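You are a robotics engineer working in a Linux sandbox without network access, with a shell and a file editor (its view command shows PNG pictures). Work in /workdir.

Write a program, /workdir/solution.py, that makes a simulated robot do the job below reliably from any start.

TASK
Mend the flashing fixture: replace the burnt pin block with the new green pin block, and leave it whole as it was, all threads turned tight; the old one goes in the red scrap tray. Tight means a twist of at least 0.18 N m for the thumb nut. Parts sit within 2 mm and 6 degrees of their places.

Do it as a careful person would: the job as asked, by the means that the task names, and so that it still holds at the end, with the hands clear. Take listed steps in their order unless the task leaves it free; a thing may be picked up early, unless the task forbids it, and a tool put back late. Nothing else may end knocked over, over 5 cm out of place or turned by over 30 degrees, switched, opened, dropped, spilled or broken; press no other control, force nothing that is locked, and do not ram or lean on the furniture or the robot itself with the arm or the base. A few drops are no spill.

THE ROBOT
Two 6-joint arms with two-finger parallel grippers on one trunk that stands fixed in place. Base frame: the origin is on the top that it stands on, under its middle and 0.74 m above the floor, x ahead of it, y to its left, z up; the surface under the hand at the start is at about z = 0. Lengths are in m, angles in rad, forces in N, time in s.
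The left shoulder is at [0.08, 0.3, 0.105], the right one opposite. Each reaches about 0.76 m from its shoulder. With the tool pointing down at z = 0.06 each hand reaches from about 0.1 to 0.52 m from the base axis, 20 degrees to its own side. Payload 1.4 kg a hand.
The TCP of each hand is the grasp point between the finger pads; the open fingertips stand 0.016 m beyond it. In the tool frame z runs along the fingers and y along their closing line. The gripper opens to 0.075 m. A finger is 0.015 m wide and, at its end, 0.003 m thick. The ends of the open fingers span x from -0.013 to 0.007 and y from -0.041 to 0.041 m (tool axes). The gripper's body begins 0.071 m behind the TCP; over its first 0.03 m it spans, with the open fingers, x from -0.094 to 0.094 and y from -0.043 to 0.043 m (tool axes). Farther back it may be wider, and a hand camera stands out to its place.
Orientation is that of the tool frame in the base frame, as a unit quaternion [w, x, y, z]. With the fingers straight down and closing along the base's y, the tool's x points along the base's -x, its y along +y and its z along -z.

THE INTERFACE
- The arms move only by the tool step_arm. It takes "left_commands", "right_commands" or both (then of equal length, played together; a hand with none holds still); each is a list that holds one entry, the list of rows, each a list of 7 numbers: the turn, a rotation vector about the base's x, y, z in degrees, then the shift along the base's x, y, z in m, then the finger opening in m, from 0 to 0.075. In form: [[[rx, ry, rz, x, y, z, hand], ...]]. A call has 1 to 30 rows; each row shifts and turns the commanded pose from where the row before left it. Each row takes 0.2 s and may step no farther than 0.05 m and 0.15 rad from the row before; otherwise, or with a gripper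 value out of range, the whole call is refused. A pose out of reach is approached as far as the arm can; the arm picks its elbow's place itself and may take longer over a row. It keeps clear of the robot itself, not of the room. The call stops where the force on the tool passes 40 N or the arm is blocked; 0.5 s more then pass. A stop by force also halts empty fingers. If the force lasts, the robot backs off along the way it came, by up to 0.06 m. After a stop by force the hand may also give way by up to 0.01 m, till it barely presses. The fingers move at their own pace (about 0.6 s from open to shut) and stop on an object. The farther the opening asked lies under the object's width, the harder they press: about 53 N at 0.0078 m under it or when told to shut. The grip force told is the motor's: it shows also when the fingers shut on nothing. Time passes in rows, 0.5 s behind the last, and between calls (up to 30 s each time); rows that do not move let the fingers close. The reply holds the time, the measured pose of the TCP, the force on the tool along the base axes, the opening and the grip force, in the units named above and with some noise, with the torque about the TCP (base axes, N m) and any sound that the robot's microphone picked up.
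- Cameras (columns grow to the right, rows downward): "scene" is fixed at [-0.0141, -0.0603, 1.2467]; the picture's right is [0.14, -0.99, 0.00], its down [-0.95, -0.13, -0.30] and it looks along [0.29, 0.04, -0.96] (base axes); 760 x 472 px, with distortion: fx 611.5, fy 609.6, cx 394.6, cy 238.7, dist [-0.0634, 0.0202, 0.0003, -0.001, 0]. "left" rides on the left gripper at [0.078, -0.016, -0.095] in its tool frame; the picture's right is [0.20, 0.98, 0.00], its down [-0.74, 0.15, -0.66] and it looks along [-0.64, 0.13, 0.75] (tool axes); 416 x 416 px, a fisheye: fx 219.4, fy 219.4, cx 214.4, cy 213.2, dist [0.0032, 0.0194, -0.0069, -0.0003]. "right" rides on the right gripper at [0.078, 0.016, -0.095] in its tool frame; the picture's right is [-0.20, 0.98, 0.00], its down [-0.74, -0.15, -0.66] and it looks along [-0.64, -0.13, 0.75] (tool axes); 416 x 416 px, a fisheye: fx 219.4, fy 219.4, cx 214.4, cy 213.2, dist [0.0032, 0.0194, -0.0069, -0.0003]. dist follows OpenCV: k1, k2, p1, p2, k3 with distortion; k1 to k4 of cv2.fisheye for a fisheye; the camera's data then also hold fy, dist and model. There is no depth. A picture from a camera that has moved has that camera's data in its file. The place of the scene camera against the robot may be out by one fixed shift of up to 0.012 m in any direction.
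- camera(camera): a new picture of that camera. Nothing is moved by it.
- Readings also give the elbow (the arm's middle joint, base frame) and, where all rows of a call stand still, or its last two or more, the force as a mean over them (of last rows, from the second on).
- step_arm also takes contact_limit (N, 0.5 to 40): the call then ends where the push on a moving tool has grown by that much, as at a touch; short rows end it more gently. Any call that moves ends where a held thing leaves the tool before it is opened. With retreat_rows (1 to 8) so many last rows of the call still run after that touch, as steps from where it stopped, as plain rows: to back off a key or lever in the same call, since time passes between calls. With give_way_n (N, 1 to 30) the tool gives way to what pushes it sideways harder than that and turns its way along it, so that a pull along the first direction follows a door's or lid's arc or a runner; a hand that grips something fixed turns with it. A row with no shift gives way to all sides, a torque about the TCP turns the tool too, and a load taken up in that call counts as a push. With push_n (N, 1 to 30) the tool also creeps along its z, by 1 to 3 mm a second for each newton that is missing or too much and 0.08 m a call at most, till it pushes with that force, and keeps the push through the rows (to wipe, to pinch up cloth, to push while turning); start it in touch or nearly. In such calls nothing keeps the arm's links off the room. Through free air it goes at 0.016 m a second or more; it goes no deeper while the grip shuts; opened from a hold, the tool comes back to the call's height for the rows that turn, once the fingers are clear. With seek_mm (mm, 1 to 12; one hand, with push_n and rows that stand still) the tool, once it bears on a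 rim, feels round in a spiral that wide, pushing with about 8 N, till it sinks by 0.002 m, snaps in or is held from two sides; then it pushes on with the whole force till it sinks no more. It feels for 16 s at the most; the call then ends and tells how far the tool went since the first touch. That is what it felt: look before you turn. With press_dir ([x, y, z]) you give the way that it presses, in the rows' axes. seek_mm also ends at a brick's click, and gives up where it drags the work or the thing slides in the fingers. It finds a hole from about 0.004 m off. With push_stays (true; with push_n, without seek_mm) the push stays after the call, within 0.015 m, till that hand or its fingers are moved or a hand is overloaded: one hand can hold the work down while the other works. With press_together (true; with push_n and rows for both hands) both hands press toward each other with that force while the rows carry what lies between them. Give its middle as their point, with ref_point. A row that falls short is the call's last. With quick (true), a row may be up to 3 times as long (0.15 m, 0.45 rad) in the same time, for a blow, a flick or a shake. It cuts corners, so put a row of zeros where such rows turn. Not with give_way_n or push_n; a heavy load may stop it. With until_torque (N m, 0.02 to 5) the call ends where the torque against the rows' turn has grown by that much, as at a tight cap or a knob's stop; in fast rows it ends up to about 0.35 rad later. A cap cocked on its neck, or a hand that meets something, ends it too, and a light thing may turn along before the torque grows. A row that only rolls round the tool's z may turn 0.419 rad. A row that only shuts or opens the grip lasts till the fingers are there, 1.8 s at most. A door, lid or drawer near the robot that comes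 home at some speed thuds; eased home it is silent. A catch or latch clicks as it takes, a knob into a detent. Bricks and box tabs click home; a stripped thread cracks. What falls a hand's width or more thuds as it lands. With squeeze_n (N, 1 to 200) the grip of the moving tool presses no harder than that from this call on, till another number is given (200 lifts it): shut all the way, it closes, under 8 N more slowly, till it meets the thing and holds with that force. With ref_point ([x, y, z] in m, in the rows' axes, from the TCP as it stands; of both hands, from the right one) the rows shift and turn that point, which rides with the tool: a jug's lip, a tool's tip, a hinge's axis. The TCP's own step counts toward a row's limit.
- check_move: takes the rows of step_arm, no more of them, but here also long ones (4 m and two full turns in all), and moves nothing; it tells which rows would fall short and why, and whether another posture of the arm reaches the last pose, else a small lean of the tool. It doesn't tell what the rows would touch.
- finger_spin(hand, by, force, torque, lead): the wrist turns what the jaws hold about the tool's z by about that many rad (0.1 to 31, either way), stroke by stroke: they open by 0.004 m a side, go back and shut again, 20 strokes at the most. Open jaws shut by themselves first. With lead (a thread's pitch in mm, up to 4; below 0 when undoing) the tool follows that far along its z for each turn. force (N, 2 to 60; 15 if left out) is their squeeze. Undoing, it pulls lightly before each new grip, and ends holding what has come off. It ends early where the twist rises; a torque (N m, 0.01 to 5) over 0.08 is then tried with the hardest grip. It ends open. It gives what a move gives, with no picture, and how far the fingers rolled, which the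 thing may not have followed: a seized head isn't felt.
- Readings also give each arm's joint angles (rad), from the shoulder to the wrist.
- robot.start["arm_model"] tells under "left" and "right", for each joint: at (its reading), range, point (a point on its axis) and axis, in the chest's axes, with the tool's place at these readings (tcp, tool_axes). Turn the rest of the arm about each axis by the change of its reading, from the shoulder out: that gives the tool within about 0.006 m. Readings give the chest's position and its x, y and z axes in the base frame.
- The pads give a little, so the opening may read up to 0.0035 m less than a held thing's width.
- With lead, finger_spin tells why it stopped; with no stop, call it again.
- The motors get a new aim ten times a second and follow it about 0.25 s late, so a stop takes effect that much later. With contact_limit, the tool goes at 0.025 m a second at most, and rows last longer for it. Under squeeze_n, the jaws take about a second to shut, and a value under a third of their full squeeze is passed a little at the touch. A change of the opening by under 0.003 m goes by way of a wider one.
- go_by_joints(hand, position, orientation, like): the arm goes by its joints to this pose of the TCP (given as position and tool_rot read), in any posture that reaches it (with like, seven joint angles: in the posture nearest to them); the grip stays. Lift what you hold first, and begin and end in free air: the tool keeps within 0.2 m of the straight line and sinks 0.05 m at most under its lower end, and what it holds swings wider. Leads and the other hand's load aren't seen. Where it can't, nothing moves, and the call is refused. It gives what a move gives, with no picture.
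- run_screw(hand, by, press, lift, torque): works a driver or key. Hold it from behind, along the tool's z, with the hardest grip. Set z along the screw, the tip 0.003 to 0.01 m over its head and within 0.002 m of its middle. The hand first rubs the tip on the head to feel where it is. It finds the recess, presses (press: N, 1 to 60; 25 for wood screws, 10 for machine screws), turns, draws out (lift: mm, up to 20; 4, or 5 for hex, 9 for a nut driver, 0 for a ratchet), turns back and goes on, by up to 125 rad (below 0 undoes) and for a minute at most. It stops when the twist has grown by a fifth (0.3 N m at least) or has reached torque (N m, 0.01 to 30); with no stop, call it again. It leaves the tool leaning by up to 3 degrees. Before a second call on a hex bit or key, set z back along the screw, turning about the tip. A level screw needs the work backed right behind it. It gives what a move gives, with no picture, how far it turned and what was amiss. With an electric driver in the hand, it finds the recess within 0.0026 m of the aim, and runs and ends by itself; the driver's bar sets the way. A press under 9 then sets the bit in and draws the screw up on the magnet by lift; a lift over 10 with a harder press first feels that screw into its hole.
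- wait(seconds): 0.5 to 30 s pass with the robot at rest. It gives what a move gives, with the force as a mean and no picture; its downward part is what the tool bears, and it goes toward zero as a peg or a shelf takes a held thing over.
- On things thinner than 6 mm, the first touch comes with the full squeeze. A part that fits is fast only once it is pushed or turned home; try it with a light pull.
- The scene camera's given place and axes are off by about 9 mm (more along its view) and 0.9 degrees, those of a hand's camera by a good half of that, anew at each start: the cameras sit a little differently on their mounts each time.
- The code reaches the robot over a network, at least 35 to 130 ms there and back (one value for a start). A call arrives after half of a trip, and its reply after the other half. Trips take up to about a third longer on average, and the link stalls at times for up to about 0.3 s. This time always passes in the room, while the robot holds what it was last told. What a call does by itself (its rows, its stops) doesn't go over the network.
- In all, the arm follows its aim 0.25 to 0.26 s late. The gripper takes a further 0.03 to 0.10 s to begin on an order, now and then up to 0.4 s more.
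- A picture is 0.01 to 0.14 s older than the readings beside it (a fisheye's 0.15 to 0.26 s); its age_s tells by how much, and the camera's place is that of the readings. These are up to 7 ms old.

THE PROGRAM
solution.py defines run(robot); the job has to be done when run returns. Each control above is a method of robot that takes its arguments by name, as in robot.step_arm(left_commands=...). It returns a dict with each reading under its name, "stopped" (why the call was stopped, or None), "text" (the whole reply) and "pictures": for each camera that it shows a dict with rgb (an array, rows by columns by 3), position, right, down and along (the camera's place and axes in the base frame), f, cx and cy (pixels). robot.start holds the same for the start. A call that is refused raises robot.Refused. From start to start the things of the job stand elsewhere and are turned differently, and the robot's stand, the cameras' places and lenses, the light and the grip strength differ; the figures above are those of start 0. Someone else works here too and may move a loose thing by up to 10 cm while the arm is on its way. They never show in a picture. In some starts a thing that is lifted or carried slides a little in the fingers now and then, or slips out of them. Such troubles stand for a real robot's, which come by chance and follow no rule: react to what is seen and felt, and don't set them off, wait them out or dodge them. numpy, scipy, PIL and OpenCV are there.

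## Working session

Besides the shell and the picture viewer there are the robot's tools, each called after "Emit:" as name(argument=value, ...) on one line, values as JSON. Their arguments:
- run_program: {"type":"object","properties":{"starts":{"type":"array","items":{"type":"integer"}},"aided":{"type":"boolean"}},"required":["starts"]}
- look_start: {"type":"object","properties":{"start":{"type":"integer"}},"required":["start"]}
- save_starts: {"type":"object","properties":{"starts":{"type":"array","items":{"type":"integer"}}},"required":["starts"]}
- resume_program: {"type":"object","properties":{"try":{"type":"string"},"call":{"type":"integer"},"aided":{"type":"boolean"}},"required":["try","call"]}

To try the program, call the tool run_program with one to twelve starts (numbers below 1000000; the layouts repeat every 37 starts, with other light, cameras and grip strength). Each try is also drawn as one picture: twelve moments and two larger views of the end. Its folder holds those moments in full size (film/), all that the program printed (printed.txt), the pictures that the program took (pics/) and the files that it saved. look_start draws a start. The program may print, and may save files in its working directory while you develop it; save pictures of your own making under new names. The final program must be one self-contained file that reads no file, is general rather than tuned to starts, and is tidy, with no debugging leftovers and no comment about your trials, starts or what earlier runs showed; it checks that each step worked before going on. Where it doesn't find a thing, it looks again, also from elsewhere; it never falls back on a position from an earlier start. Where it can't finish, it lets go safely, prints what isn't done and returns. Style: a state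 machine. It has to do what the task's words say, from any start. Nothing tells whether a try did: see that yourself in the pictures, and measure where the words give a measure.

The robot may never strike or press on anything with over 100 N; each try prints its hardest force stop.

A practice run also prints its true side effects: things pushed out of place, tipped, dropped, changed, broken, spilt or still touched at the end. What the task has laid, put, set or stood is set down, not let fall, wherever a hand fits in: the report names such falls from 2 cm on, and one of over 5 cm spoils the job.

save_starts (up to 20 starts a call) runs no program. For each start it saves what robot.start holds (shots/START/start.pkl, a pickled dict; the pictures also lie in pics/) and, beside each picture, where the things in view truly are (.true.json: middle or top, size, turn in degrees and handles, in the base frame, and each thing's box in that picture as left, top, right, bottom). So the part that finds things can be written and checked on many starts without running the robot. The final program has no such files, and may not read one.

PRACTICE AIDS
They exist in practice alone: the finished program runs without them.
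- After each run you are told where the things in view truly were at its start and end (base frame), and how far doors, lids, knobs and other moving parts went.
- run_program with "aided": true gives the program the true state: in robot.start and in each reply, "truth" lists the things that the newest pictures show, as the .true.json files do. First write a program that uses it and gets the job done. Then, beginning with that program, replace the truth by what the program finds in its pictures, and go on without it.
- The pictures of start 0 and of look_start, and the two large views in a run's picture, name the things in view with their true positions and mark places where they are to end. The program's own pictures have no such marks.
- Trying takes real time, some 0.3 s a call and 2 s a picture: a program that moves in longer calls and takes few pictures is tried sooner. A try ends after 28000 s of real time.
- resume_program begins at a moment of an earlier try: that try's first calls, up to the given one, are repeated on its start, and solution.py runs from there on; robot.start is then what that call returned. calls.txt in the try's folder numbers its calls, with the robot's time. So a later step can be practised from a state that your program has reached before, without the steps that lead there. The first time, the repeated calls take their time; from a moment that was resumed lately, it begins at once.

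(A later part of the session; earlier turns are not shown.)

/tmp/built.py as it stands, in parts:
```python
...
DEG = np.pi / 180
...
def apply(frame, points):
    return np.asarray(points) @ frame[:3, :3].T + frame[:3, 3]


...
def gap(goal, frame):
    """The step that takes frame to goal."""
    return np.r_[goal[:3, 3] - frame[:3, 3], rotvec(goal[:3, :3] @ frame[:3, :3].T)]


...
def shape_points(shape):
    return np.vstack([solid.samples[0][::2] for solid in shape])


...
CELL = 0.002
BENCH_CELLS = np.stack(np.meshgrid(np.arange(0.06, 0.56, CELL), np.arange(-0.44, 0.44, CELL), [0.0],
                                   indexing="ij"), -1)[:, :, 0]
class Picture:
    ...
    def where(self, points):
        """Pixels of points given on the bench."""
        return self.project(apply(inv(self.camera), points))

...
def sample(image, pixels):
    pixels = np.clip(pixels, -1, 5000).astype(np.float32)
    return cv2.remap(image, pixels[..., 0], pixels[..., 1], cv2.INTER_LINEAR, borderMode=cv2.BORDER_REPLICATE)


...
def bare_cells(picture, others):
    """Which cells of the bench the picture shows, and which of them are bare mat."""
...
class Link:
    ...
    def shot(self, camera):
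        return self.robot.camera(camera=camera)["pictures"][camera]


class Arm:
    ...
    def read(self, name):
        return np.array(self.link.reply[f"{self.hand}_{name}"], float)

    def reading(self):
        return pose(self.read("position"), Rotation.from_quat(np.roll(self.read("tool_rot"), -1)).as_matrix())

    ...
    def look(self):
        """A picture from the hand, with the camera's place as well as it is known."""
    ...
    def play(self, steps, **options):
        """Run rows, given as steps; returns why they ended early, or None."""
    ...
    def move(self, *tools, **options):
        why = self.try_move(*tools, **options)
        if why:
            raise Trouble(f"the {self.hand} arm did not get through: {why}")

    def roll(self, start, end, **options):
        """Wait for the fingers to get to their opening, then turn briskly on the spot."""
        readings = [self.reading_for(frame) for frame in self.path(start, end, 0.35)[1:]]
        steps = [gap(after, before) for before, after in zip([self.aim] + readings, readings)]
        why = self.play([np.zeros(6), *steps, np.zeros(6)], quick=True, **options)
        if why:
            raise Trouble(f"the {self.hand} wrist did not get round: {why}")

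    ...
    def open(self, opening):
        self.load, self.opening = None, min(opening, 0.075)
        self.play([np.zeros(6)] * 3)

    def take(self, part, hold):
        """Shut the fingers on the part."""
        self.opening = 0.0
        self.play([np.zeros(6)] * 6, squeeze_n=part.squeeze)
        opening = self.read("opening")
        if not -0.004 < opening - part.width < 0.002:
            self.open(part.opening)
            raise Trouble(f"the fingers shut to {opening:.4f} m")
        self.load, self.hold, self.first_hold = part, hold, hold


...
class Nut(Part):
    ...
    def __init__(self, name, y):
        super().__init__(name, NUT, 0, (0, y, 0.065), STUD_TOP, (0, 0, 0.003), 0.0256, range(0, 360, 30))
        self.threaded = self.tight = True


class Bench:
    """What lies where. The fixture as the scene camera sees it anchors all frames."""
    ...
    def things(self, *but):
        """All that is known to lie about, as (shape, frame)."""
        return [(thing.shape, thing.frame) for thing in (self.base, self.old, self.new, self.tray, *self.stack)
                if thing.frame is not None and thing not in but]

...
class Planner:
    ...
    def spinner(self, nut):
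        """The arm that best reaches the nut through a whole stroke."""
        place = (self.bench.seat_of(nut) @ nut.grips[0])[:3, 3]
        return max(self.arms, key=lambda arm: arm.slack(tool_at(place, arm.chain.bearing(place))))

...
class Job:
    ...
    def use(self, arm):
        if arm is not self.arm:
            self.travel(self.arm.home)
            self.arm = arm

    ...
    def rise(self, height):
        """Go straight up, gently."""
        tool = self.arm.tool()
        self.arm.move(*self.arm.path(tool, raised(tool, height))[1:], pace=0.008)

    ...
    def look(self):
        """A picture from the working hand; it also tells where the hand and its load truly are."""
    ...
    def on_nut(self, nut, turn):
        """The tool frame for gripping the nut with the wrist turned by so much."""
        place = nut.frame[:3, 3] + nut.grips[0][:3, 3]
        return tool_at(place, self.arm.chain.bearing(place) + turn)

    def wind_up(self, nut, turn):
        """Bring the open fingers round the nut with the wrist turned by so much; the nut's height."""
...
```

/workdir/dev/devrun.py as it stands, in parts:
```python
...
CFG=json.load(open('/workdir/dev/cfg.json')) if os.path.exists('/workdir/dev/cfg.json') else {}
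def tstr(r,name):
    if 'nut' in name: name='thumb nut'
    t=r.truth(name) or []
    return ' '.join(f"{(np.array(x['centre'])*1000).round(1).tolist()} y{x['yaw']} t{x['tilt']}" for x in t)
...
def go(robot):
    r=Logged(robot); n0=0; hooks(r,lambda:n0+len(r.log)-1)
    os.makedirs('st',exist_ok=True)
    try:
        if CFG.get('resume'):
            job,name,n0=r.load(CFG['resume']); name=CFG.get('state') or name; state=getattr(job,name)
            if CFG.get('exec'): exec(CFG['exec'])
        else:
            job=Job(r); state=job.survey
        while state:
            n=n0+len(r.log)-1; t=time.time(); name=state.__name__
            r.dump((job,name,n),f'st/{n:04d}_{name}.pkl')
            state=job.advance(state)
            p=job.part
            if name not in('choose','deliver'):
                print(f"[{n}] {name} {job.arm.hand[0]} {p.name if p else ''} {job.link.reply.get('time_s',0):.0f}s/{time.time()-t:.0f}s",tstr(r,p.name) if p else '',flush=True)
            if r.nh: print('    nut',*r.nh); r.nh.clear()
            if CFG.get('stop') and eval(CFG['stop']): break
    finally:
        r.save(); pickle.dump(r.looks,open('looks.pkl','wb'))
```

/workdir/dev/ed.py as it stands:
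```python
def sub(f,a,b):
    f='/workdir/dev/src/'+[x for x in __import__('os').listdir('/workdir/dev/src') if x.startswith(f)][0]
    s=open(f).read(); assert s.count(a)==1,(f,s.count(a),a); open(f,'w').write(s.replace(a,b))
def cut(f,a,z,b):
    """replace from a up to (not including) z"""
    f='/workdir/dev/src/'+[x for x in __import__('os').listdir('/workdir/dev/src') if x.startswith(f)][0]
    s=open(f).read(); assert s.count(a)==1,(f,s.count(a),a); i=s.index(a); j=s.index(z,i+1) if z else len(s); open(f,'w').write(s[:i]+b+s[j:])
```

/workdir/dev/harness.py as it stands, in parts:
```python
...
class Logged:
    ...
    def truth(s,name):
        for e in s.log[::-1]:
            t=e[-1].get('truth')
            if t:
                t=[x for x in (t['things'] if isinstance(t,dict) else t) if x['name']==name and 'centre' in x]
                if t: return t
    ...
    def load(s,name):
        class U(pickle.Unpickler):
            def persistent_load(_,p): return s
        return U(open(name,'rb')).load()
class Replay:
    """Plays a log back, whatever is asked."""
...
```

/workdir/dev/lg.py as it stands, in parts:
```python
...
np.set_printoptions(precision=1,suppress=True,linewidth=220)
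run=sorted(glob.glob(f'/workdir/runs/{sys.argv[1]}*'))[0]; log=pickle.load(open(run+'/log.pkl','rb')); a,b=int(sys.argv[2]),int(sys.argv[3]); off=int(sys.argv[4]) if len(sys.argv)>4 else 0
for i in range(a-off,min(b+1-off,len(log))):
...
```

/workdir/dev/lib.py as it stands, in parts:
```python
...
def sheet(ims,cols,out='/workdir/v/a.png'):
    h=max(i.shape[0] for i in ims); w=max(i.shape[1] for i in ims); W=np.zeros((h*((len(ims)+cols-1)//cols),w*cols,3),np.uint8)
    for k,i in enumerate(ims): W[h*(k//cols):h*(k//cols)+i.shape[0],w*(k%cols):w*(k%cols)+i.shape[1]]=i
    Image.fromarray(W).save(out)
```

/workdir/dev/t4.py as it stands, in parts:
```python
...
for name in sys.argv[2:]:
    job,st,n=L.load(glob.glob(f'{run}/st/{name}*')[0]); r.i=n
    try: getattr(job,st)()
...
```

View /workdir/v/a.png

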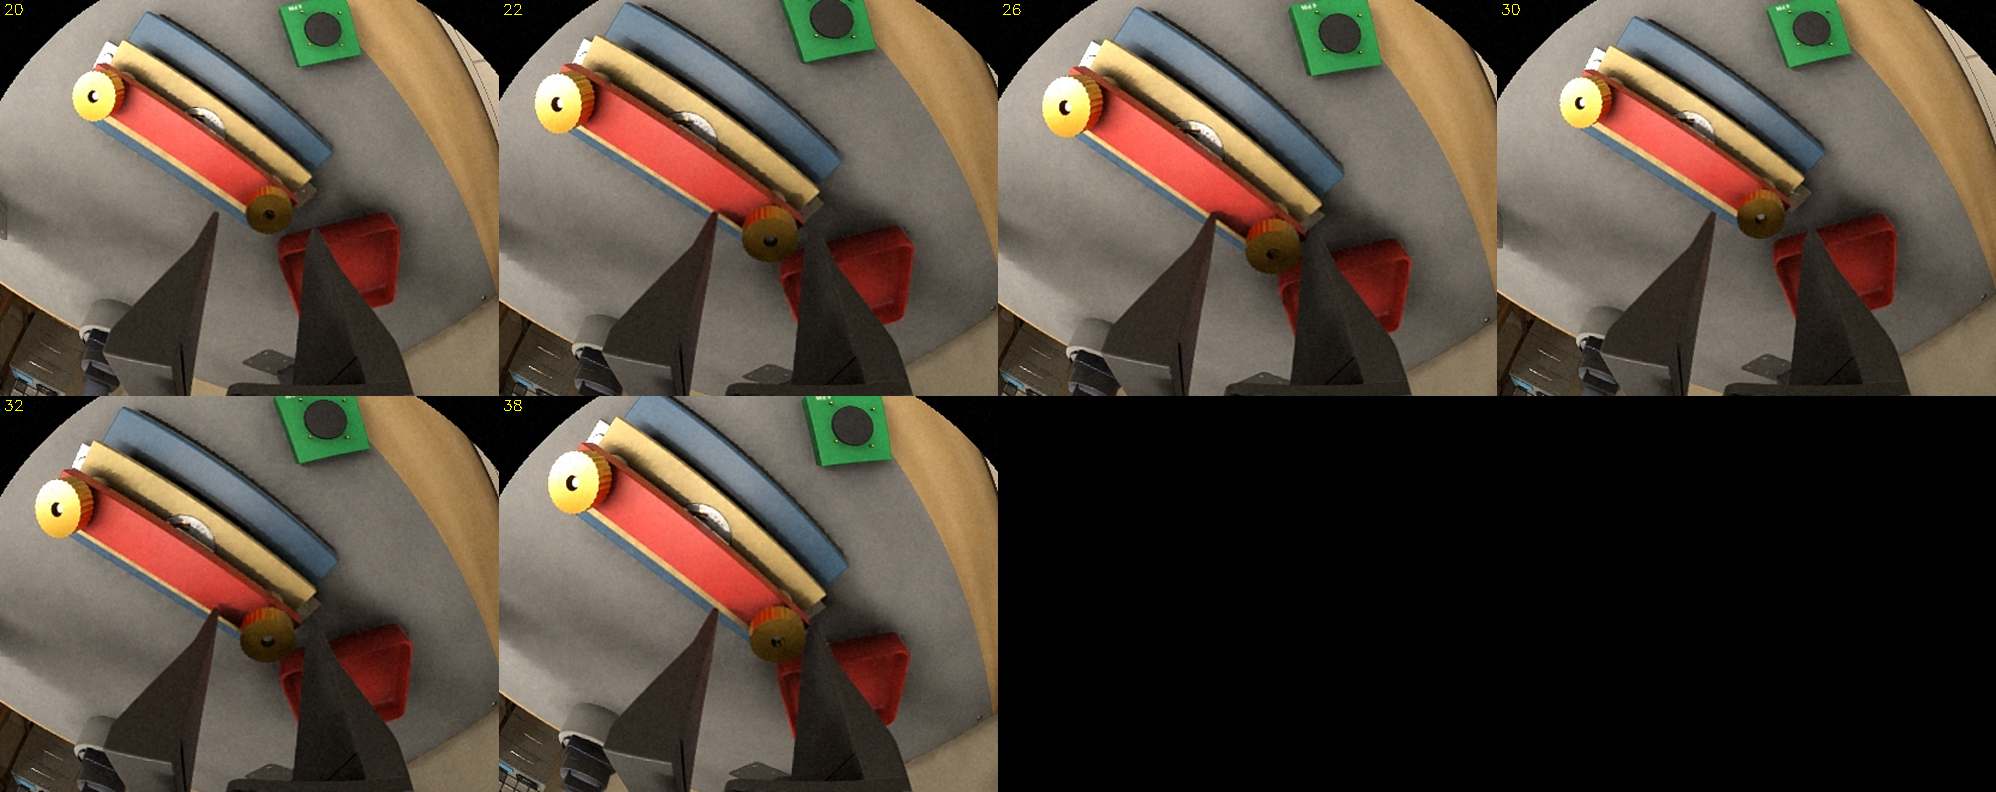

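```bash
cd /workdir/dev; python3 - <<'E'
import pickle,numpy as np
log=pickle.load(open('/workdir/runs/015_start4/log.pkl','rb')); last=None
for i,(n,k,r) in enumerate(log):
    if i>560 and n=='camera' and r.get('truth'):
        tr=r['truth']; tr=tr['things'] if isinstance(tr,dict) else tr
        y=[(x['yaw']) for x in tr if x['name']=='thumb nut' and x['centre'][1]>-.05]
        if y!=last: print(i,y,end='; ')
        last=y
print()
print([ (i,log[i][2]['right_ft_torque'][2]) for i in range(505,667) if log[i][1].get('squeeze_n')==12])
from ed import *
sub('e','STUD_TOP, (0, 0, 0.003), 0.0256','STUD_TOP, (0, 0, 0.006), 0.0256')
s=open('devrun.py').read()
s=s.replace("            if CFG.get('stop')","            if CFG.get('exp') and name=='allot': __import__(CFG['exp']).go(job,r); break\n            if CFG.get('stop')")
open('devrun.py','w').write(s)
E
cat > ex3.py <<'E'
from lib import *
def go(job,r):
    b=job.bench; nut=b.nuts[0]; job.part=nut; job.use(job.planner.spinner(nut)); arm=job.arm
    def ty():
        arm.link.shot(arm.hand); return [x['yaw'] for x in r.truth('thumb nut') if x['centre'][1]>b.base.frame[1,3]+.015]
    job.nut_height=lambda n: job.look()
    job.wind_up(nut,-30*DEG); arm.opening=0
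    arm.roll(job.on_nut(nut,-30*DEG),job.on_nut(nut,30*DEG),squeeze_n=40); print('loosened',ty())
    job.wind_up(nut,90*DEG); arm.opening=0; arm.play([np.zeros(6)]*3,squeeze_n=40)
    for a in range(90,-60,-8):
        arm.move(job.on_nut(nut,a*DEG),pace=.012); 
        lag=gap(arm.aim,arm.reading()); tq=arm.read('ft_torque')[2]
        print(a,'tq',tq,'F',arm.read('wrist_force'),'lag',round(lag[5]/DEG,1),lag[:3]*1000,ty())
        if abs(tq)>.75: break
    arm.open(nut.opening); print(ty()); job.rise(.02); r.wait(seconds=20); print(ty())
E
echo '{"exp":"ex3"}' > cfg.json
cat > t5.py <<'E'
from lib import *
from harness import *
run=glob.glob(f'../runs/015_start12')[0]
r=Replay(run+'/log.pkl'); L=Logged(r); r.robot=r; ims=[]
nm=Bench.note_mat
def note(self,p):
    seen,bare=bare_cells(p,self.things()+p.carried); nm(self,p)
    top=sample(p.rgb,p.where(BENCH_CELLS)); top[~seen]//=3; top[seen&~bare]=(255,0,255)
    im=np.stack([self.bare*120]*3,-1).astype(np.uint8)
    for sh,fr in self.things()+[(q.shape,q.spot) for q in self.stack if q.spot is not None]:
        c=(apply(fr,shape_points(sh))-BENCH_CELLS[0,0])[:,1::-1]/CELL
        for x in(im,top): cv2.polylines(x,[cv2.convexHull(np.round(c).astype(np.int32))],True,(255,200,0))
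    ims.extend([top[::-1,::-1],im[::-1,::-1],cv2.resize(p.rgb,(250,250))])
Bench.note_mat=note
for name in('0203_park','0206_park','0209_park'):
    job,st,n=L.load(glob.glob(f'{run}/st/{name}*')[0]); r.i=n
    try: getattr(job,st)()
    except Exception as e: print(repr(e))
sheet([cv2.resize(i,None,fx=1.5,fy=1.5) for i in ims],3)
E
python3 t5.py
```

```text
565 [162.0]; 570 [-33.0]; 574 [-103.0]; 581 [-119.0]; 586 [-120.0]; 669 [-119.0]; 676 [-118.0]; 
[(513, 0.03), (517, 0.03), (520, 0.05), (524, 0.06), (531, 0.03), (535, 0.04), (543, 0.04), (547, 0.04), (555, 0.02), (563, 0.0), (568, 0.06), (627, 0.01), (631, 0.06), (634, 0.04), (638, 0.06), (641, 0.02), (644, 0.03), (650, 0.06), (654, 0.05), (658, 0.04), (661, 0.06), (664, 0.1)]
Trouble('the spot is taken')
Trouble('the spot is taken')
Trouble('the spot is taken')
```

View /workdir/v/a.png

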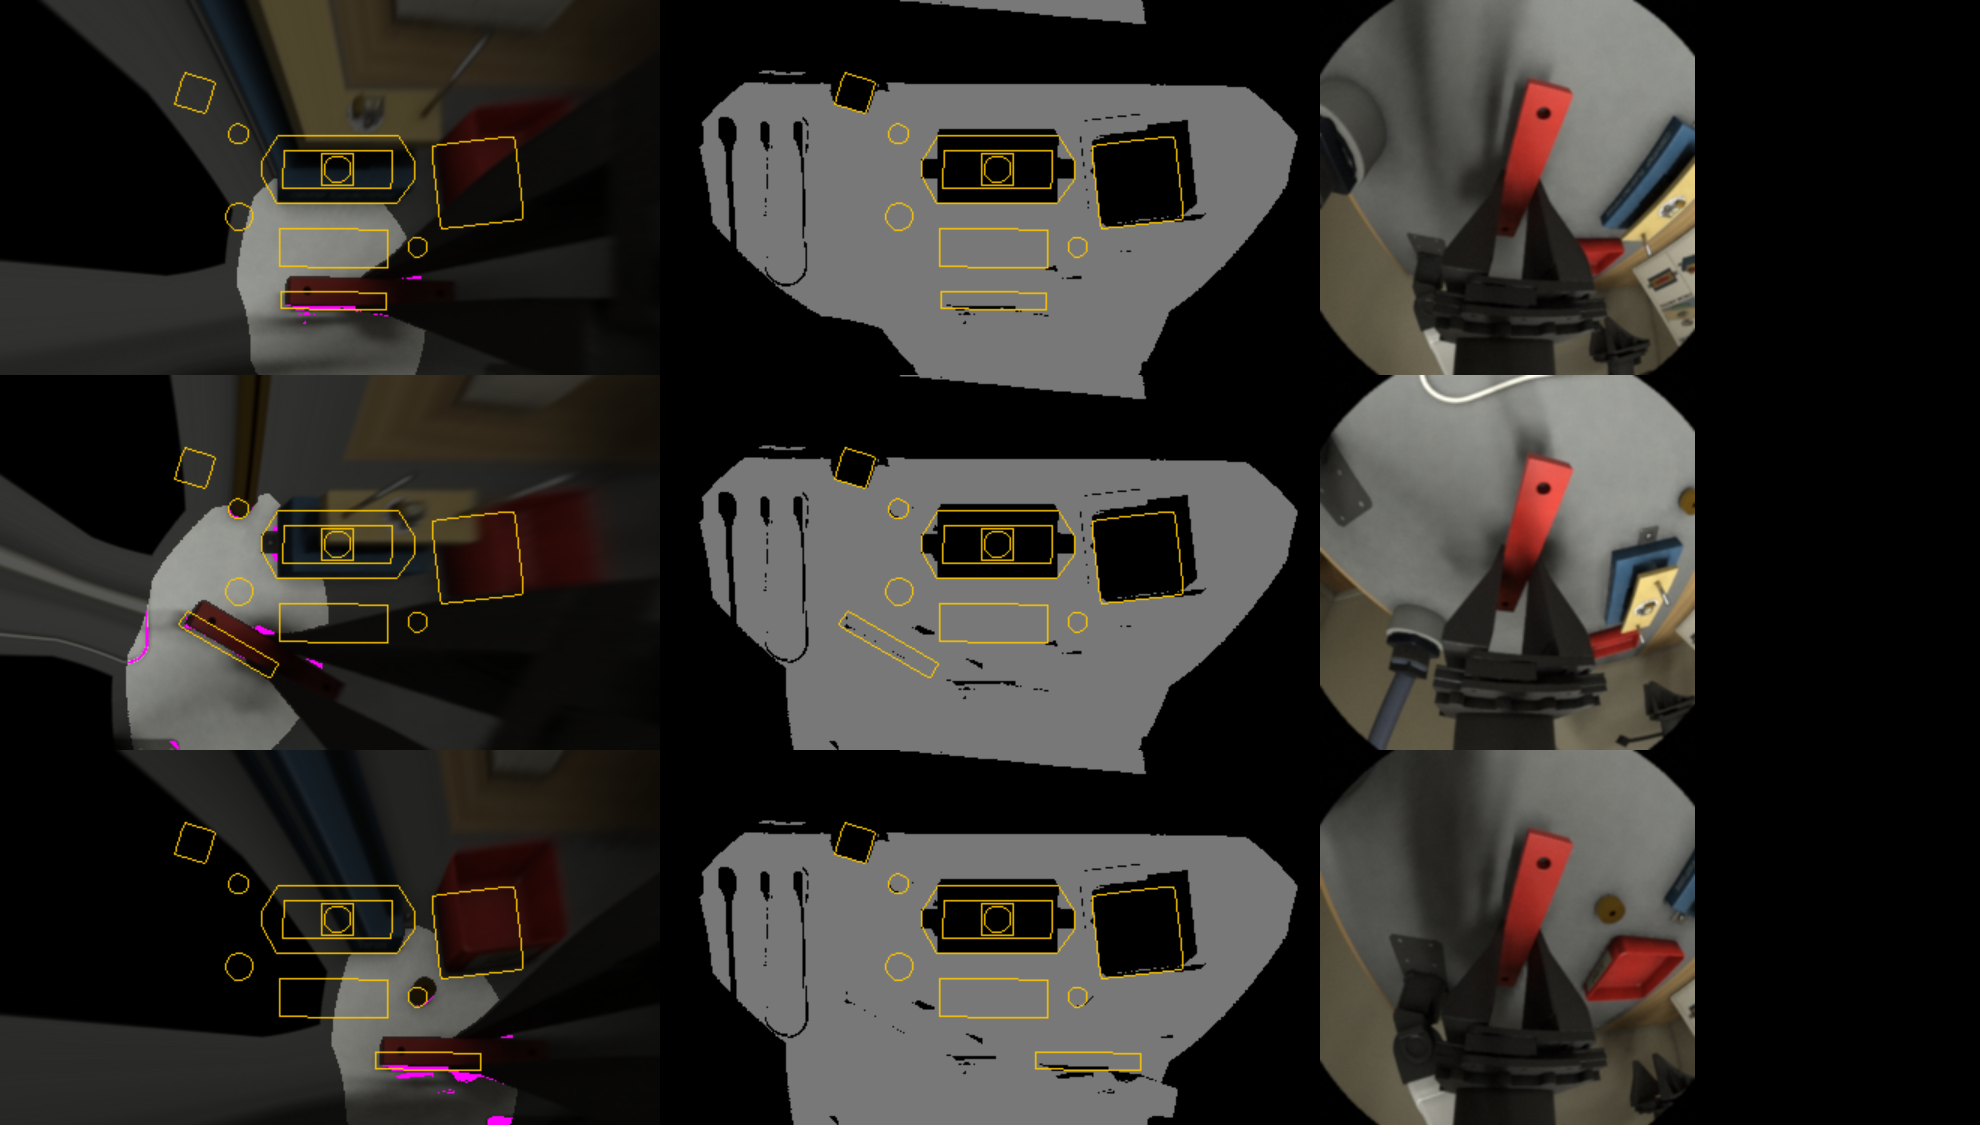

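Emit:
run_program(starts=[1,4,12], aided=true)

```text
start 1: the program ran to its end; ended at 95 s after 72 calls; force stops 0; side effects: none; picture: runs/016_start1/film.png
truly, at the start (base frame, m): green pin block middle [0.343, 0.194, 0.009], turned -99.0 degrees; nest plate middle [0.3, 0.04, 0.037], turned -90.0 degrees; reference board middle [0.3, 0.04, 0.041], turned -90.0 degrees; red bridge middle [0.3, 0.04, 0.05], turned -90.0 degrees; thumb nut middle [0.3, 0.096, 0.066], turned -90.0 degrees; thumb nut middle [0.3, -0.016, 0.066], turned -90.0 degrees; red scrap tray top [0.32, -0.156, 0.004], turned -59.0 degrees; white plug middle [0.351, 0.295, 0.005], turned -90.0 degrees; white plug middle [0.351, 0.341, 0.005], turned -90.0 degrees; blue plug middle [0.348, 0.395, 0.005], turned -90.0 degrees; blue plug middle [0.347, 0.441, 0.005], turned -90.0 degrees; red scrap tray middle [0.32, -0.156, 0.014], turned -59.0 degrees; docked watch head middle [0.469, 0.47, 0.051], turned -20.0 degrees; white lead middle [0.229, 0.318, 0.002]; red plug middle [0.348, 0.495, 0.005], turned -90.0 degrees; blue lead middle [0.229, 0.418, 0.002]
truly, at the end (base frame, m): green pin block middle [0.343, 0.194, 0.009], turned -99.0 degrees; nest plate middle [0.3, 0.04, 0.037], turned -90.0 degrees; reference board middle [0.3, 0.04, 0.041], turned -90.0 degrees; red bridge middle [0.3, 0.04, 0.05], turned -90.0 degrees; thumb nut middle [0.3, 0.096, 0.066], turned -121.0 degrees; thumb nut middle [0.3, -0.016, 0.066], turned -90.0 degrees; red scrap tray top [0.32, -0.156, 0.004], turned -59.0 degrees; red scrap tray middle [0.32, -0.156, 0.014], turned -59.0 degrees; fixture leaflet middle [0.541, -0.092, 0.133], turned -98.0 degrees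; blue lead middle [0.229, 0.418, 0.002]; blue plug middle [0.347, 0.441, 0.005], turned -90.0 degrees; docked watch head middle [0.469, 0.47, 0.051], turned -20.0 degrees; red plug middle [0.348, 0.495, 0.005], turned -90.0 degrees; red lead middle [0.229, 0.518, 0.002]
[0] survey r  27s/55s 
[16] allot r green pin block 27s/1s [343.0, 194.0, 9.0] y-99.0 t0
loosened [-31.0]
90 tq 0.0 F [-1.4  0.5 -0.8] lag -0.1 [ 0.66 -0.54  0.32] [-31.0]
82 tq 0.06 F [-2.  -1.   1.2] lag -1.9 [ 1.13 -0.06  0.08] [-36.0]
74 tq 0.06 F [-1.3 -0.1 -0.2] lag -1.8 [ 1.07  0.02 -0.07] [-44.0]
66 tq 0.07 F [-2.3  0.6  1. ] lag -1.8 [ 1.29  0.21 -0.12] [-51.0]
58 tq 0.07 F [-2.3  0.7 -0.1] lag -1.7 [ 0.79 -0.38 -0.26] [-59.0]
50 tq 0.06 F [-3.2  2.2  0.6] lag -1.9 [ 0.98  0.04 -0.01] [-67.0]
42 tq 0.09 F [-0.7  0.   0.2] lag -1.9 [ 0.96  0.08 -0.34] [-74.0]
34 tq 0.06 F [-1.8  1.6  0.2] lag -1.9 [ 1.04  0.43 -0.07] [-82.0]
26 tq 0.08 F [-1.9  0.4 -0.6] lag -1.7 [ 1.11  0.5  -0.29] [-89.0]
18 tq 0.18 F [-0.9 -0.6  0.2] lag -2.4 [ 0.99  0.49 -0.4 ] [-97.0]
10 tq 0.2 F [-0.9 -0.1  1.2] lag -2.7 [ 1.07  0.9  -0.2 ] [-103.0]
2 tq 0.31 F [-3.7  1.8  0.3] lag -3.2 [ 0.46  0.62 -0.38] [-109.0]
-6 tq 0.39 F [ 0.3 -2.   1.2] lag -3.6 [ 0.57  1.46 -0.65] [-115.0]
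-14 tq 0.42 F [ 0.5 -0.3  0.1] lag -4.1 [ 0.68  1.82 -0.71] [-119.0]
-22 tq 0.38 F [ 0.2 -1.6  1.2] lag -3.5 [ 1.52  0.29 -0.85] [-120.0]
-30 tq 0.29 F [ 0.3 -1.4  3.8] lag -3.1 [ 2.18 -0.92 -0.77] [-120.0]
-38 tq 0.21 F [ 1.5 -2.2  4.9] lag -3.0 [ 1.26  0.27 -0.78] [-120.0]
-46 tq 0.52 F [-0.8 -1.8  4.5] lag -4.5 [ 1.16  1.17 -0.67] [-121.0]
-54 tq 0.41 F [ 0.2 -2.   4.3] lag -3.9 [ 1.19 -0.82 -0.94] [-121.0]
[-121.0]
[-121.0]

start 4: the program ran to its end; ended at 92 s after 70 calls; force stops 0; side effects: none; picture: runs/016_start4/film.png
truly, at the start (base frame, m): green pin block middle [0.38, 0.086, 0.009], turned 32.0 degrees; nest plate middle [0.35, -0.06, 0.037], turned -90.0 degrees; reference board middle [0.35, -0.06, 0.041], turned -90.0 degrees; red bridge middle [0.35, -0.06, 0.05], turned -90.0 degrees; thumb nut middle [0.35, -0.004, 0.066], turned -90.0 degrees; thumb nut middle [0.35, -0.116, 0.066], turned -90.0 degrees; burnt pin block middle [0.35, -0.06, 0.027], turned -90.0 degrees; red scrap tray top [0.372, -0.277, 0.004], turned -99.0 degrees; blue plug middle [0.398, 0.295, 0.005], turned -90.0 degrees; red scrap tray middle [0.372, -0.277, 0.014], turned -99.0 degrees; blue plug middle [0.397, 0.341, 0.005], turned -90.0 degrees; white plug middle [0.401, 0.241, 0.005], turned -90.0 degrees; red plug middle [0.398, 0.395, 0.005], turned -90.0 degrees; white plug middle [0.401, 0.195, 0.005], turned -90.0 degrees; docked watch head middle [0.519, 0.37, 0.051], turned -20.0 degrees; blue lead middle [0.279, 0.318, 0.002]
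truly, at the end (base frame, m): green pin block middle [0.38, 0.086, 0.009], turned 32.0 degrees; nest plate middle [0.35, -0.06, 0.037], turned -90.0 degrees; reference board middle [0.35, -0.06, 0.041], turned -90.0 degrees; red bridge middle [0.35, -0.06, 0.05], turned -90.0 degrees; thumb nut middle [0.35, -0.004, 0.066], turned -127.0 degrees; thumb nut middle [0.35, -0.116, 0.066], turned -90.0 degrees; burnt pin block middle [0.35, -0.06, 0.027], turned -90.0 degrees; red scrap tray top [0.372, -0.277, 0.004], turned -99.0 degrees; blue plug middle [0.398, 0.295, 0.005], turned -90.0 degrees; blue plug middle [0.397, 0.341, 0.005], turned -90.0 degrees; white plug middle [0.401, 0.241, 0.005], turned -90.0 degrees; docked watch head middle [0.519, 0.37, 0.051], turned -20.0 degrees; white plug middle [0.401, 0.195, 0.005], turned -90.0 degrees; blue lead middle [0.279, 0.318, 0.002]; white lead middle [0.279, 0.218, 0.002]; fixture leaflet middle [0.584, -0.051, 0.133], turned -81.0 degrees
[0] survey r  29s/56s 
[16] allot r green pin block 29s/1s [380.0, 86.0, 9.0] y32.0 t0
loosened [-31.0]
90 tq -0.06 F [ 0.4 -0.9  0. ] lag -0.5 [-0.04  0.65  0.7 ] [-30.0]
82 tq 0.04 F [-1.4 -4.  -1. ] lag -1.2 [ 0.39 -0.17  0.84] [-38.0]
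74 tq 0.04 F [-0.9 -3.  -0.3] lag -1.7 [ 0.21 -0.11  0.69] [-45.0]
66 tq 0.05 F [-1.8 -3.2 -0.1] lag -1.4 [-0.07 -0.15  0.78] [-53.0]
58 tq 0.01 F [-1.5 -2.2  0.2] lag -1.3 [-0.77  0.32  0.7 ] [-61.0]
50 tq 0.09 F [-2.3 -3.5 -0.1] lag -1.4 [-0.68  0.09  0.64] [-69.0]
42 tq 0.07 F [ 1.6 -0.8  1.6] lag -1.7 [-0.72  0.06  0.5 ] [-77.0]
34 tq 0.08 F [-2.6 -3.3 -0.5] lag -2.0 [-1.27  0.25  0.18] [-84.0]
26 tq 0.12 F [3.9 3.  2.1] lag -1.9 [-1.74  0.54 -0.02] [-92.0]
18 tq 0.16 F [-0.9 -2.7  0.1] lag -2.5 [-1.72  0.64  0.29] [-99.0]
10 tq 0.2 F [2.4 1.1 3.2] lag -2.8 [-1.63  0.36  0.2 ] [-107.0]
2 tq 0.35 F [-3.1 -4.8 -0.6] lag -3.5 [-2.45  0.99  0.52] [-112.0]
-6 tq 0.45 F [-0.8 -2.9 -0.3] lag -4.4 [-2.49  1.03  0.44] [-118.0]
-14 tq 0.61 F [4.2 2.5 1.5] lag -4.8 [-2.84  1.49  0.15] [-124.0]
-22 tq 0.55 F [ 1.1 -0.7 -0.5] lag -4.7 [-2.01  1.97  0.16] [-125.0]
-30 tq 0.42 F [3.4 0.4 1.9] lag -4.0 [-2.49  1.06 -0.04] [-126.0]
-38 tq 0.24 F [4.5 1.2 3.5] lag -3.0 [-1.18  1.67  0.45] [-126.0]
-46 tq 0.58 F [4.3 1.8 2.5] lag -4.7 [-2.38  2.3   0.32] [-126.0]
-54 tq 0.6 F [1.5 0.3 1.1] lag -5.0 [-0.99  2.14  0.37] [-127.0]
[-127.0]
[-127.0]

start 12: the program ran to its end; ended at 99 s after 72 calls; force stops 0; side effects: none; picture: runs/016_start12/film.png
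truly, at the start (base frame, m): green pin block middle [0.448, 0.176, 0.009], turned -19.0 degrees; nest plate middle [0.35, -0.01, 0.037], turned -90.0 degrees; reference board middle [0.35, -0.01, 0.041], turned -90.0 degrees; red bridge middle [0.35, -0.01, 0.05], turned -90.0 degrees; thumb nut middle [0.35, 0.046, 0.066], turned -90.0 degrees; thumb nut middle [0.35, -0.066, 0.066], turned -90.0 degrees; red scrap tray top [0.335, -0.196, 0.004], turned -83.0 degrees; white plug middle [0.401, 0.291, 0.005], turned -90.0 degrees; white plug middle [0.401, 0.245, 0.005], turned -90.0 degrees; blue plug middle [0.398, 0.345, 0.005], turned -90.0 degrees; blue plug middle [0.397, 0.391, 0.005], turned -90.0 degrees; red scrap tray middle [0.335, -0.196, 0.014], turned -83.0 degrees; white lead middle [0.279, 0.268, 0.002]; docked watch head middle [0.519, 0.42, 0.051], turned -20.0 degrees; blue lead middle [0.279, 0.368, 0.002]; red plug middle [0.398, 0.445, 0.005], turned -90.0 degrees
truly, at the end (base frame, m): green pin block middle [0.448, 0.176, 0.009], turned -19.0 degrees; nest plate middle [0.35, -0.01, 0.037], turned -90.0 degrees; reference board middle [0.35, -0.01, 0.041], turned -90.0 degrees; red bridge middle [0.35, -0.01, 0.05], turned -90.0 degrees; thumb nut middle [0.35, 0.046, 0.066], turned -124.0 degrees; thumb nut middle [0.35, -0.066, 0.066], turned -90.0 degrees; red scrap tray top [0.335, -0.196, 0.004], turned -83.0 degrees; red scrap tray middle [0.335, -0.196, 0.014], turned -83.0 degrees; white plug middle [0.401, 0.245, 0.005], turned -90.0 degrees; white lead middle [0.279, 0.268, 0.002]; white plug middle [0.401, 0.291, 0.005], turned -90.0 degrees; fixture leaflet middle [0.645, -0.082, 0.133], turned -95.0 degrees; blue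 plug middle [0.398, 0.345, 0.005], turned -90.0 degrees; blue lead middle [0.279, 0.368, 0.002]; blue plug middle [0.397, 0.391, 0.005], turned -90.0 degrees; docked watch head middle [0.519, 0.42, 0.051], turned -20.0 degrees
[0] survey r  29s/58s 
[16] allot r green pin block 29s/1s [448.0, 176.0, 9.0] y-19.0 t0
loosened [-32.0]
90 tq -0.04 F [-0.8 -0.3  0.9] lag -0.0 [ 0.13 -0.03  0.96] [-31.0]
82 tq 0.05 F [-5.5  2.  -1.3] lag -1.6 [-0.02  0.1   1.09] [-38.0]
74 tq 0.01 F [-4.9  1.2  0.3] lag -1.3 [0.02 0.08 1.  ] [-46.0]
66 tq 0.07 F [-4.3  1.2  0.2] lag -1.5 [-0.15  0.05  0.82] [-53.0]
58 tq 0.04 F [-4.1  1.1 -0.7] lag -1.6 [-0.01  0.19  0.75] [-61.0]
50 tq 0.07 F [-0.5 -1.5 -0.2] lag -1.9 [0.22 0.42 0.47] [-68.0]
42 tq 0.08 F [ 2.2 -2.5  1.2] lag -2.0 [0.55 0.64 0.31] [-76.0]
34 tq 0.12 F [-0.9 -1.5  0.5] lag -2.2 [0.58 0.74 0.46] [-84.0]
26 tq 0.11 F [-3.3  1.4  0.2] lag -2.3 [0.2  0.72 0.42] [-91.0]
18 tq 0.18 F [-3.3  1.4 -0.3] lag -2.5 [0.31 0.8  0.39] [-99.0]
10 tq 0.25 F [-5.   1.6  0.2] lag -3.0 [0.51 1.06 0.38] [-105.0]
2 tq 0.35 F [-3.3  1.5  0.8] lag -3.4 [0.5  1.81 0.39] [-111.0]
-6 tq 0.45 F [ 1.2 -2.7  1.1] lag -4.3 [0.68 1.85 0.22] [-117.0]
-14 tq 0.5 F [ 1.3 -3.   3.5] lag -5.0 [1.15 1.89 0.16] [-122.0]
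-22 tq 0.47 F [ 1.2 -3.3  2.8] lag -4.4 [1.81 0.72 0.23] [-123.0]
-30 tq 0.31 F [ 1.8 -3.1  1.7] lag -3.3 [ 2.26 -0.54  0.41] [-123.0]
-38 tq 0.25 F [ 0.9 -2.4  4.4] lag -2.8 [0.8  0.39 0.32] [-124.0]
-46 tq 0.51 F [ 1.7 -3.2  3.1] lag -4.6 [1.23 1.72 0.24] [-124.0]
-54 tq 0.36 F [-1.1 -0.4  0.8] lag -3.7 [ 1.05 -0.03  0.09] [-124.0]
[-124.0]
[-124.0]
```

```bash
cd /workdir && wc -l dev/src/*.py && cat dev/src/a_geometry.py dev/src/b_shapes.py
```

```text
   98 dev/src/a_geometry.py
  157 dev/src/b_shapes.py
  310 dev/src/c_pictures.py
  332 dev/src/d_arm.py
  237 dev/src/e_bench.py
   90 dev/src/f_plan.py
  374 dev/src/g_job.py
 1598 total
from collections import Counter, namedtuple

import cv2
import numpy as np
from scipy.ndimage import gaussian_filter1d
from scipy.spatial.transform import Rotation

# ---------------------------------------------------------------- geometry

DOWN = np.diag([-1.0, 1.0, -1.0])  # tool pointing down, closing along y
UP = np.array([0.0, 0.0, 1.0])
DEG = np.pi / 180


class Trouble(Exception):
    """A step did not come out as it should."""


def rot(vector):
    return Rotation.from_rotvec(vector).as_matrix()


def rotvec(matrix):
    return Rotation.from_matrix(matrix).as_rotvec()


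def rot_z(angle):
    return rot(UP * angle)


def pose(position=(0, 0, 0), turn=None):
    result = np.eye(4)
    result[:3, 3] = position
    if turn is not None:
        result[:3, :3] = turn
    return result


def flat_pose(x, y, z=0.0, yaw=0.0):
    return pose((x, y, z), rot_z(yaw))


def inv(frame):
    return pose(-frame[:3, :3].T @ frame[:3, 3], frame[:3, :3].T)


def apply(frame, points):
    return np.asarray(points) @ frame[:3, :3].T + frame[:3, 3]


def moved(frame, step):
    """The frame shifted by step[:3] and turned about its own origin by step[3:]."""
    return pose(frame[:3, 3] + step[:3], rot(step[3:]) @ frame[:3, :3])


def raised(frame, height):
    return pose(UP * height) @ frame


def gap(goal, frame):
    """The step that takes frame to goal."""
    return np.r_[goal[:3, 3] - frame[:3, 3], rotvec(goal[:3, :3] @ frame[:3, :3].T)]


def yaw_of(frame):
    return np.arctan2(frame[1, 0] - frame[0, 1], frame[0, 0] + frame[1, 1])


def tilt_of(frame):
    return np.arccos(np.clip(frame[2, 2], -1, 1))


def levelled(frame, z):
    return flat_pose(frame[0, 3], frame[1, 3], z, yaw_of(frame))


def wrap(angle, period=2 * np.pi):
    return (angle + period / 2) % period - period / 2


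def norm(vectors):
    return np.linalg.norm(vectors, axis=-1)


def unit(vectors):
    return vectors / (norm(vectors)[..., None] + 1e-12)


def squared_up(matrix):
    u, _, vt = np.linalg.svd(matrix)
    return u @ vt


def spread(*sigmas):
    """Covariance of a step, from three shifts in mm and three turns in degrees."""
    return np.diag((np.array(sigmas) * np.repeat([1e-3, DEG], 3)) ** 2)


# ---------------------------------------------------------------- shapes

class Box:
    """An upright box in a part's frame. Its edges are looked for only if it has a hue."""

    def __init__(self, hue, half, z0, z1, at=(0, 0), bevel=0.0):
        self.hue, self.bevel = hue, bevel
        self.lo = np.array([at[0] - half[0], at[1] - half[1], z0])
        self.hi = np.array([at[0] + half[0], at[1] + half[1], z1])
        axes, rows = np.eye(3), []
        for k in range(3):
            i, j = (k + 1) % 3, (k + 2) % 3
            count = max(2, round((self.hi[k] - self.lo[k]) / 0.002))
            for si, sj in ((-1, -1), (-1, 1), (1, -1), (1, 1)):
                corner = np.where(axes[i] * si + axes[j] * sj > 0, self.hi, self.lo)
                for t in np.arange(1, count) / count:
                    point = corner + axes[k] * t * (self.hi[k] - self.lo[k])
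                    rows.append((point, axes[k], axes[i] * si, axes[j] * sj))
        self.samples = [np.array(column) for column in zip(*rows)]

    def edges(self, eye):
        return facing_edges(eye, *self.samples, self.bevel)

    def hides(self, eye, points, grow):
        way = points - eye
        way[np.abs(way) < 1e-9] = 1e-9
        a, b = (self.lo - grow - eye) / way, (self.hi + grow - eye) / way
        enter, leave = np.minimum(a, b).max(1), np.maximum(a, b).min(1)
        return (enter < leave) & (enter < 1) & (leave > 0)

    def distance(self, points):
        return norm(np.maximum(np.maximum(self.lo - points, points - self.hi), 0))


class Tub(Box):
    """A box that is open at the top."""

    def __init__(self, hue, half, height, wall):
        super().__init__(hue, (half, half), 0, height, bevel=wall)
        self.walls = [Box(None, np.roll((wall / 2, half), k), 0, height, np.roll((side * (half - wall / 2), 0), k))
                      for k in (0, 1) for side in (-1, 1)]

    def hides(self, eye, points, grow):
        return np.any([wall.hides(eye, points, grow) for wall in self.walls], axis=0)

    def distance(self, points):
        return np.min([wall.distance(points) for wall in self.walls], axis=0)


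class Cylinder:
    """An upright cylinder in a part's frame."""

    def __init__(self, hue, radius, z0, z1, at=(0, 0)):
        self.hue, self.radius, self.z0, self.z1 = hue, radius, z0, z1
        self.at = np.array([at[0], at[1], 0.0])
        out = circle(max(12, int(2 * np.pi * radius / 0.0015)))
        ring, ups = self.at + out * radius, np.tile(UP, (len(out), 1))
        out = np.vstack([out, out])
        self.samples = [np.vstack([ring + UP * z1, ring + UP * z0]), np.cross(UP, out), out,
                        np.vstack([ups, -ups])]

    def edges(self, eye):
        found = [facing_edges(eye, *self.samples, 0.0)]
        side = (eye - self.at)[:2]
        heights = np.arange(self.z0 + 0.001, self.z1 - 0.0005, 0.002)
        if norm(side) > 2 * self.radius:
            for sign in (-1, 1):
                angle = np.arctan2(side[1], side[0]) + sign * np.arccos(self.radius / norm(side))
                out = np.tile([np.cos(angle), np.sin(angle), 0], (len(heights), 1))
                found.append((self.at + out * self.radius + np.outer(heights, UP),
                              np.tile(UP, (len(heights), 1)), out, np.ones(len(heights), bool)))
        return [np.concatenate(column) for column in zip(*found)]

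    def hides(self, eye, points, grow):
        way, eye = points - eye, eye - self.at
        way[np.abs(way) < 1e-9] = 1e-9
        a, b = (self.z0 - grow - eye[2]) / way[:, 2], (self.z1 + grow - eye[2]) / way[:, 2]
        enter, leave = np.maximum(np.minimum(a, b), 0), np.minimum(np.maximum(a, b), 1)
        nearest = np.clip(-(way[:, :2] @ eye[:2]) / (way[:, :2] ** 2).sum(1), enter, leave)
        return (enter < leave) & (norm(eye[:2] + nearest[:, None] * way[:, :2]) < self.radius + grow)

    def distance(self, points):
        return np.hypot(np.maximum(norm((points - self.at)[:, :2]) - self.radius, 0),
                        np.maximum(np.maximum(self.z0 - points[:, 2], points[:, 2] - self.z1), 0))


def circle(count):
    angles = np.linspace(0, 2 * np.pi, count, endpoint=False)
    return np.column_stack([np.cos(angles), np.sin(angles), np.zeros(count)])


def facing_edges(eye, points, along, face_a, face_b, bevel):
    """Edge points that face the eye: place, direction, outward normal, whether on the outline."""
    view = unit(eye - points)
    a, b = (view * face_a).sum(1), (view * face_b).sum(1)
    out = unit(np.cross(along, view))
    out *= np.sign((out * (face_a + face_b)).sum(1))[:, None]
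    rim = (a > 0) != (b > 0)
    keep = rim | ((a > 0.15) & (b > 0.15))
    points = points + bevel * (np.where(rim[:, None], out, unit(face_a + face_b)) - face_a - face_b)
    return points[keep], along[keep], out[keep], rim[keep]


# Each shape is a list of solids around its own foot; the fixture's long side runs along y.
STUD_Y, STUD_TOP = 0.056, 0.071
BASE = [Box("blue", (0.045, 0.08), 0, 0.018, bevel=0.0015), Box(None, (0.012, 0.102), 0, 0.004),
        Box("not blue", (0.0248, 0.0248), 0.018, 0.022),
        *(Cylinder(hue, radius, z0, z1, (0, y)) for y in (-STUD_Y, STUD_Y) for hue, radius, z0, z1 in
          ((None, 0.008, 0.018, 0.03), ("not blue", 0.008, 0.0339, 0.034), (None, 0.003, 0.034, STUD_TOP)))]
PLATE = [Box("tan", (0.025, 0.072), 0, 0.006)]
BRIDGE = [Box("red", (0.011, 0.07), 0.0093, 0.019, bevel=0.0005),
          *(Box(None, (0.01, 0.003), 0, 0.008, (0, y)) for y in (-0.066, 0.066))]
NUT = [Cylinder("brass", 0.0128, 0.004, 0.014)]
BOARD = [Cylinder("white", 0.0175, 0.0015, 0.0028), Box("tape", (0.0075, 0.0033), 0.003, 0.008, (0.001, 0.0105)),
         Box(None, (0.0075, 0.0102), 0.003, 0.008, (0.001, -0.003)), Cylinder(None, 0.0045, 0.003, 0.007, (-0.0105, 0))]
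NEW_BLOCK = [Box("green", (0.021, 0.021), 0, 0.015)]
OLD_BLOCK = [Box("brown", (0.021, 0.021), 0, 0.015)]
TRAY = [Tub("red", 0.055, 0.028, 0.003)]
POLE = np.array([0.03, 0.0])  # the foot of the scene camera's pole

# A finger in the tool frame: z, x of its far edge, its thickness. The near edge is straight.
FINGER = np.array([[0.016, -0.0057, 0.0026], [0.0, -0.0202, 0.0055], [-0.012, -0.0312, 0.0077],
                   [-0.025, -0.0429, 0.0132], [-0.05, -0.0655, 0.0237], [-0.06, -0.074, 0.026]])
FINGER_NEAR = 0.0057
FINGER_TIP = 0.016
FINGER_REACH = 0.017  # from the TCP to where the fingertips touch


def finger_edges(z, opening, side):
    """Points at heights z on a finger's outer, near and far edge."""
    far, thick = (np.interp(-z, -FINGER[:, 0], FINGER[:, k]) for k in (1, 2))
    slope = np.clip(0.002 - z, 0, None) * 0.062
    near = np.full(len(z), FINGER_NEAR)
    return [np.column_stack([x, side * (opening / 2 + y), z])
            for x, y in ((near, thick), (near, slope), (far, slope))]


def hand_points(opening):
    """Points in the tool frame on the fingers, the gripper's body and its camera."""
    heights = np.arange(FINGER_REACH, -0.06, -0.004)
    points = []
    for side in (-1, 1):
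        outer, near, far = finger_edges(heights, opening, side)
        points += [outer, near, far, (outer + far) / 2, (near + far) / 2]
        points.append([[-0.094, side * 0.05, -0.071], [0.01, side * 0.05, -0.071], [0.1, side * 0.03, -0.075]])
    return np.vstack(points)


def shape_points(shape):
    return np.vstack([solid.samples[0][::2] for solid in shape])


def clearance(points, parts):
    """The least distance between the points and the parts, given as (shape, frame)."""
    return min(solid.distance(apply(inv(frame), points)).min(initial=1) for shape, frame in parts for solid in shape)
```

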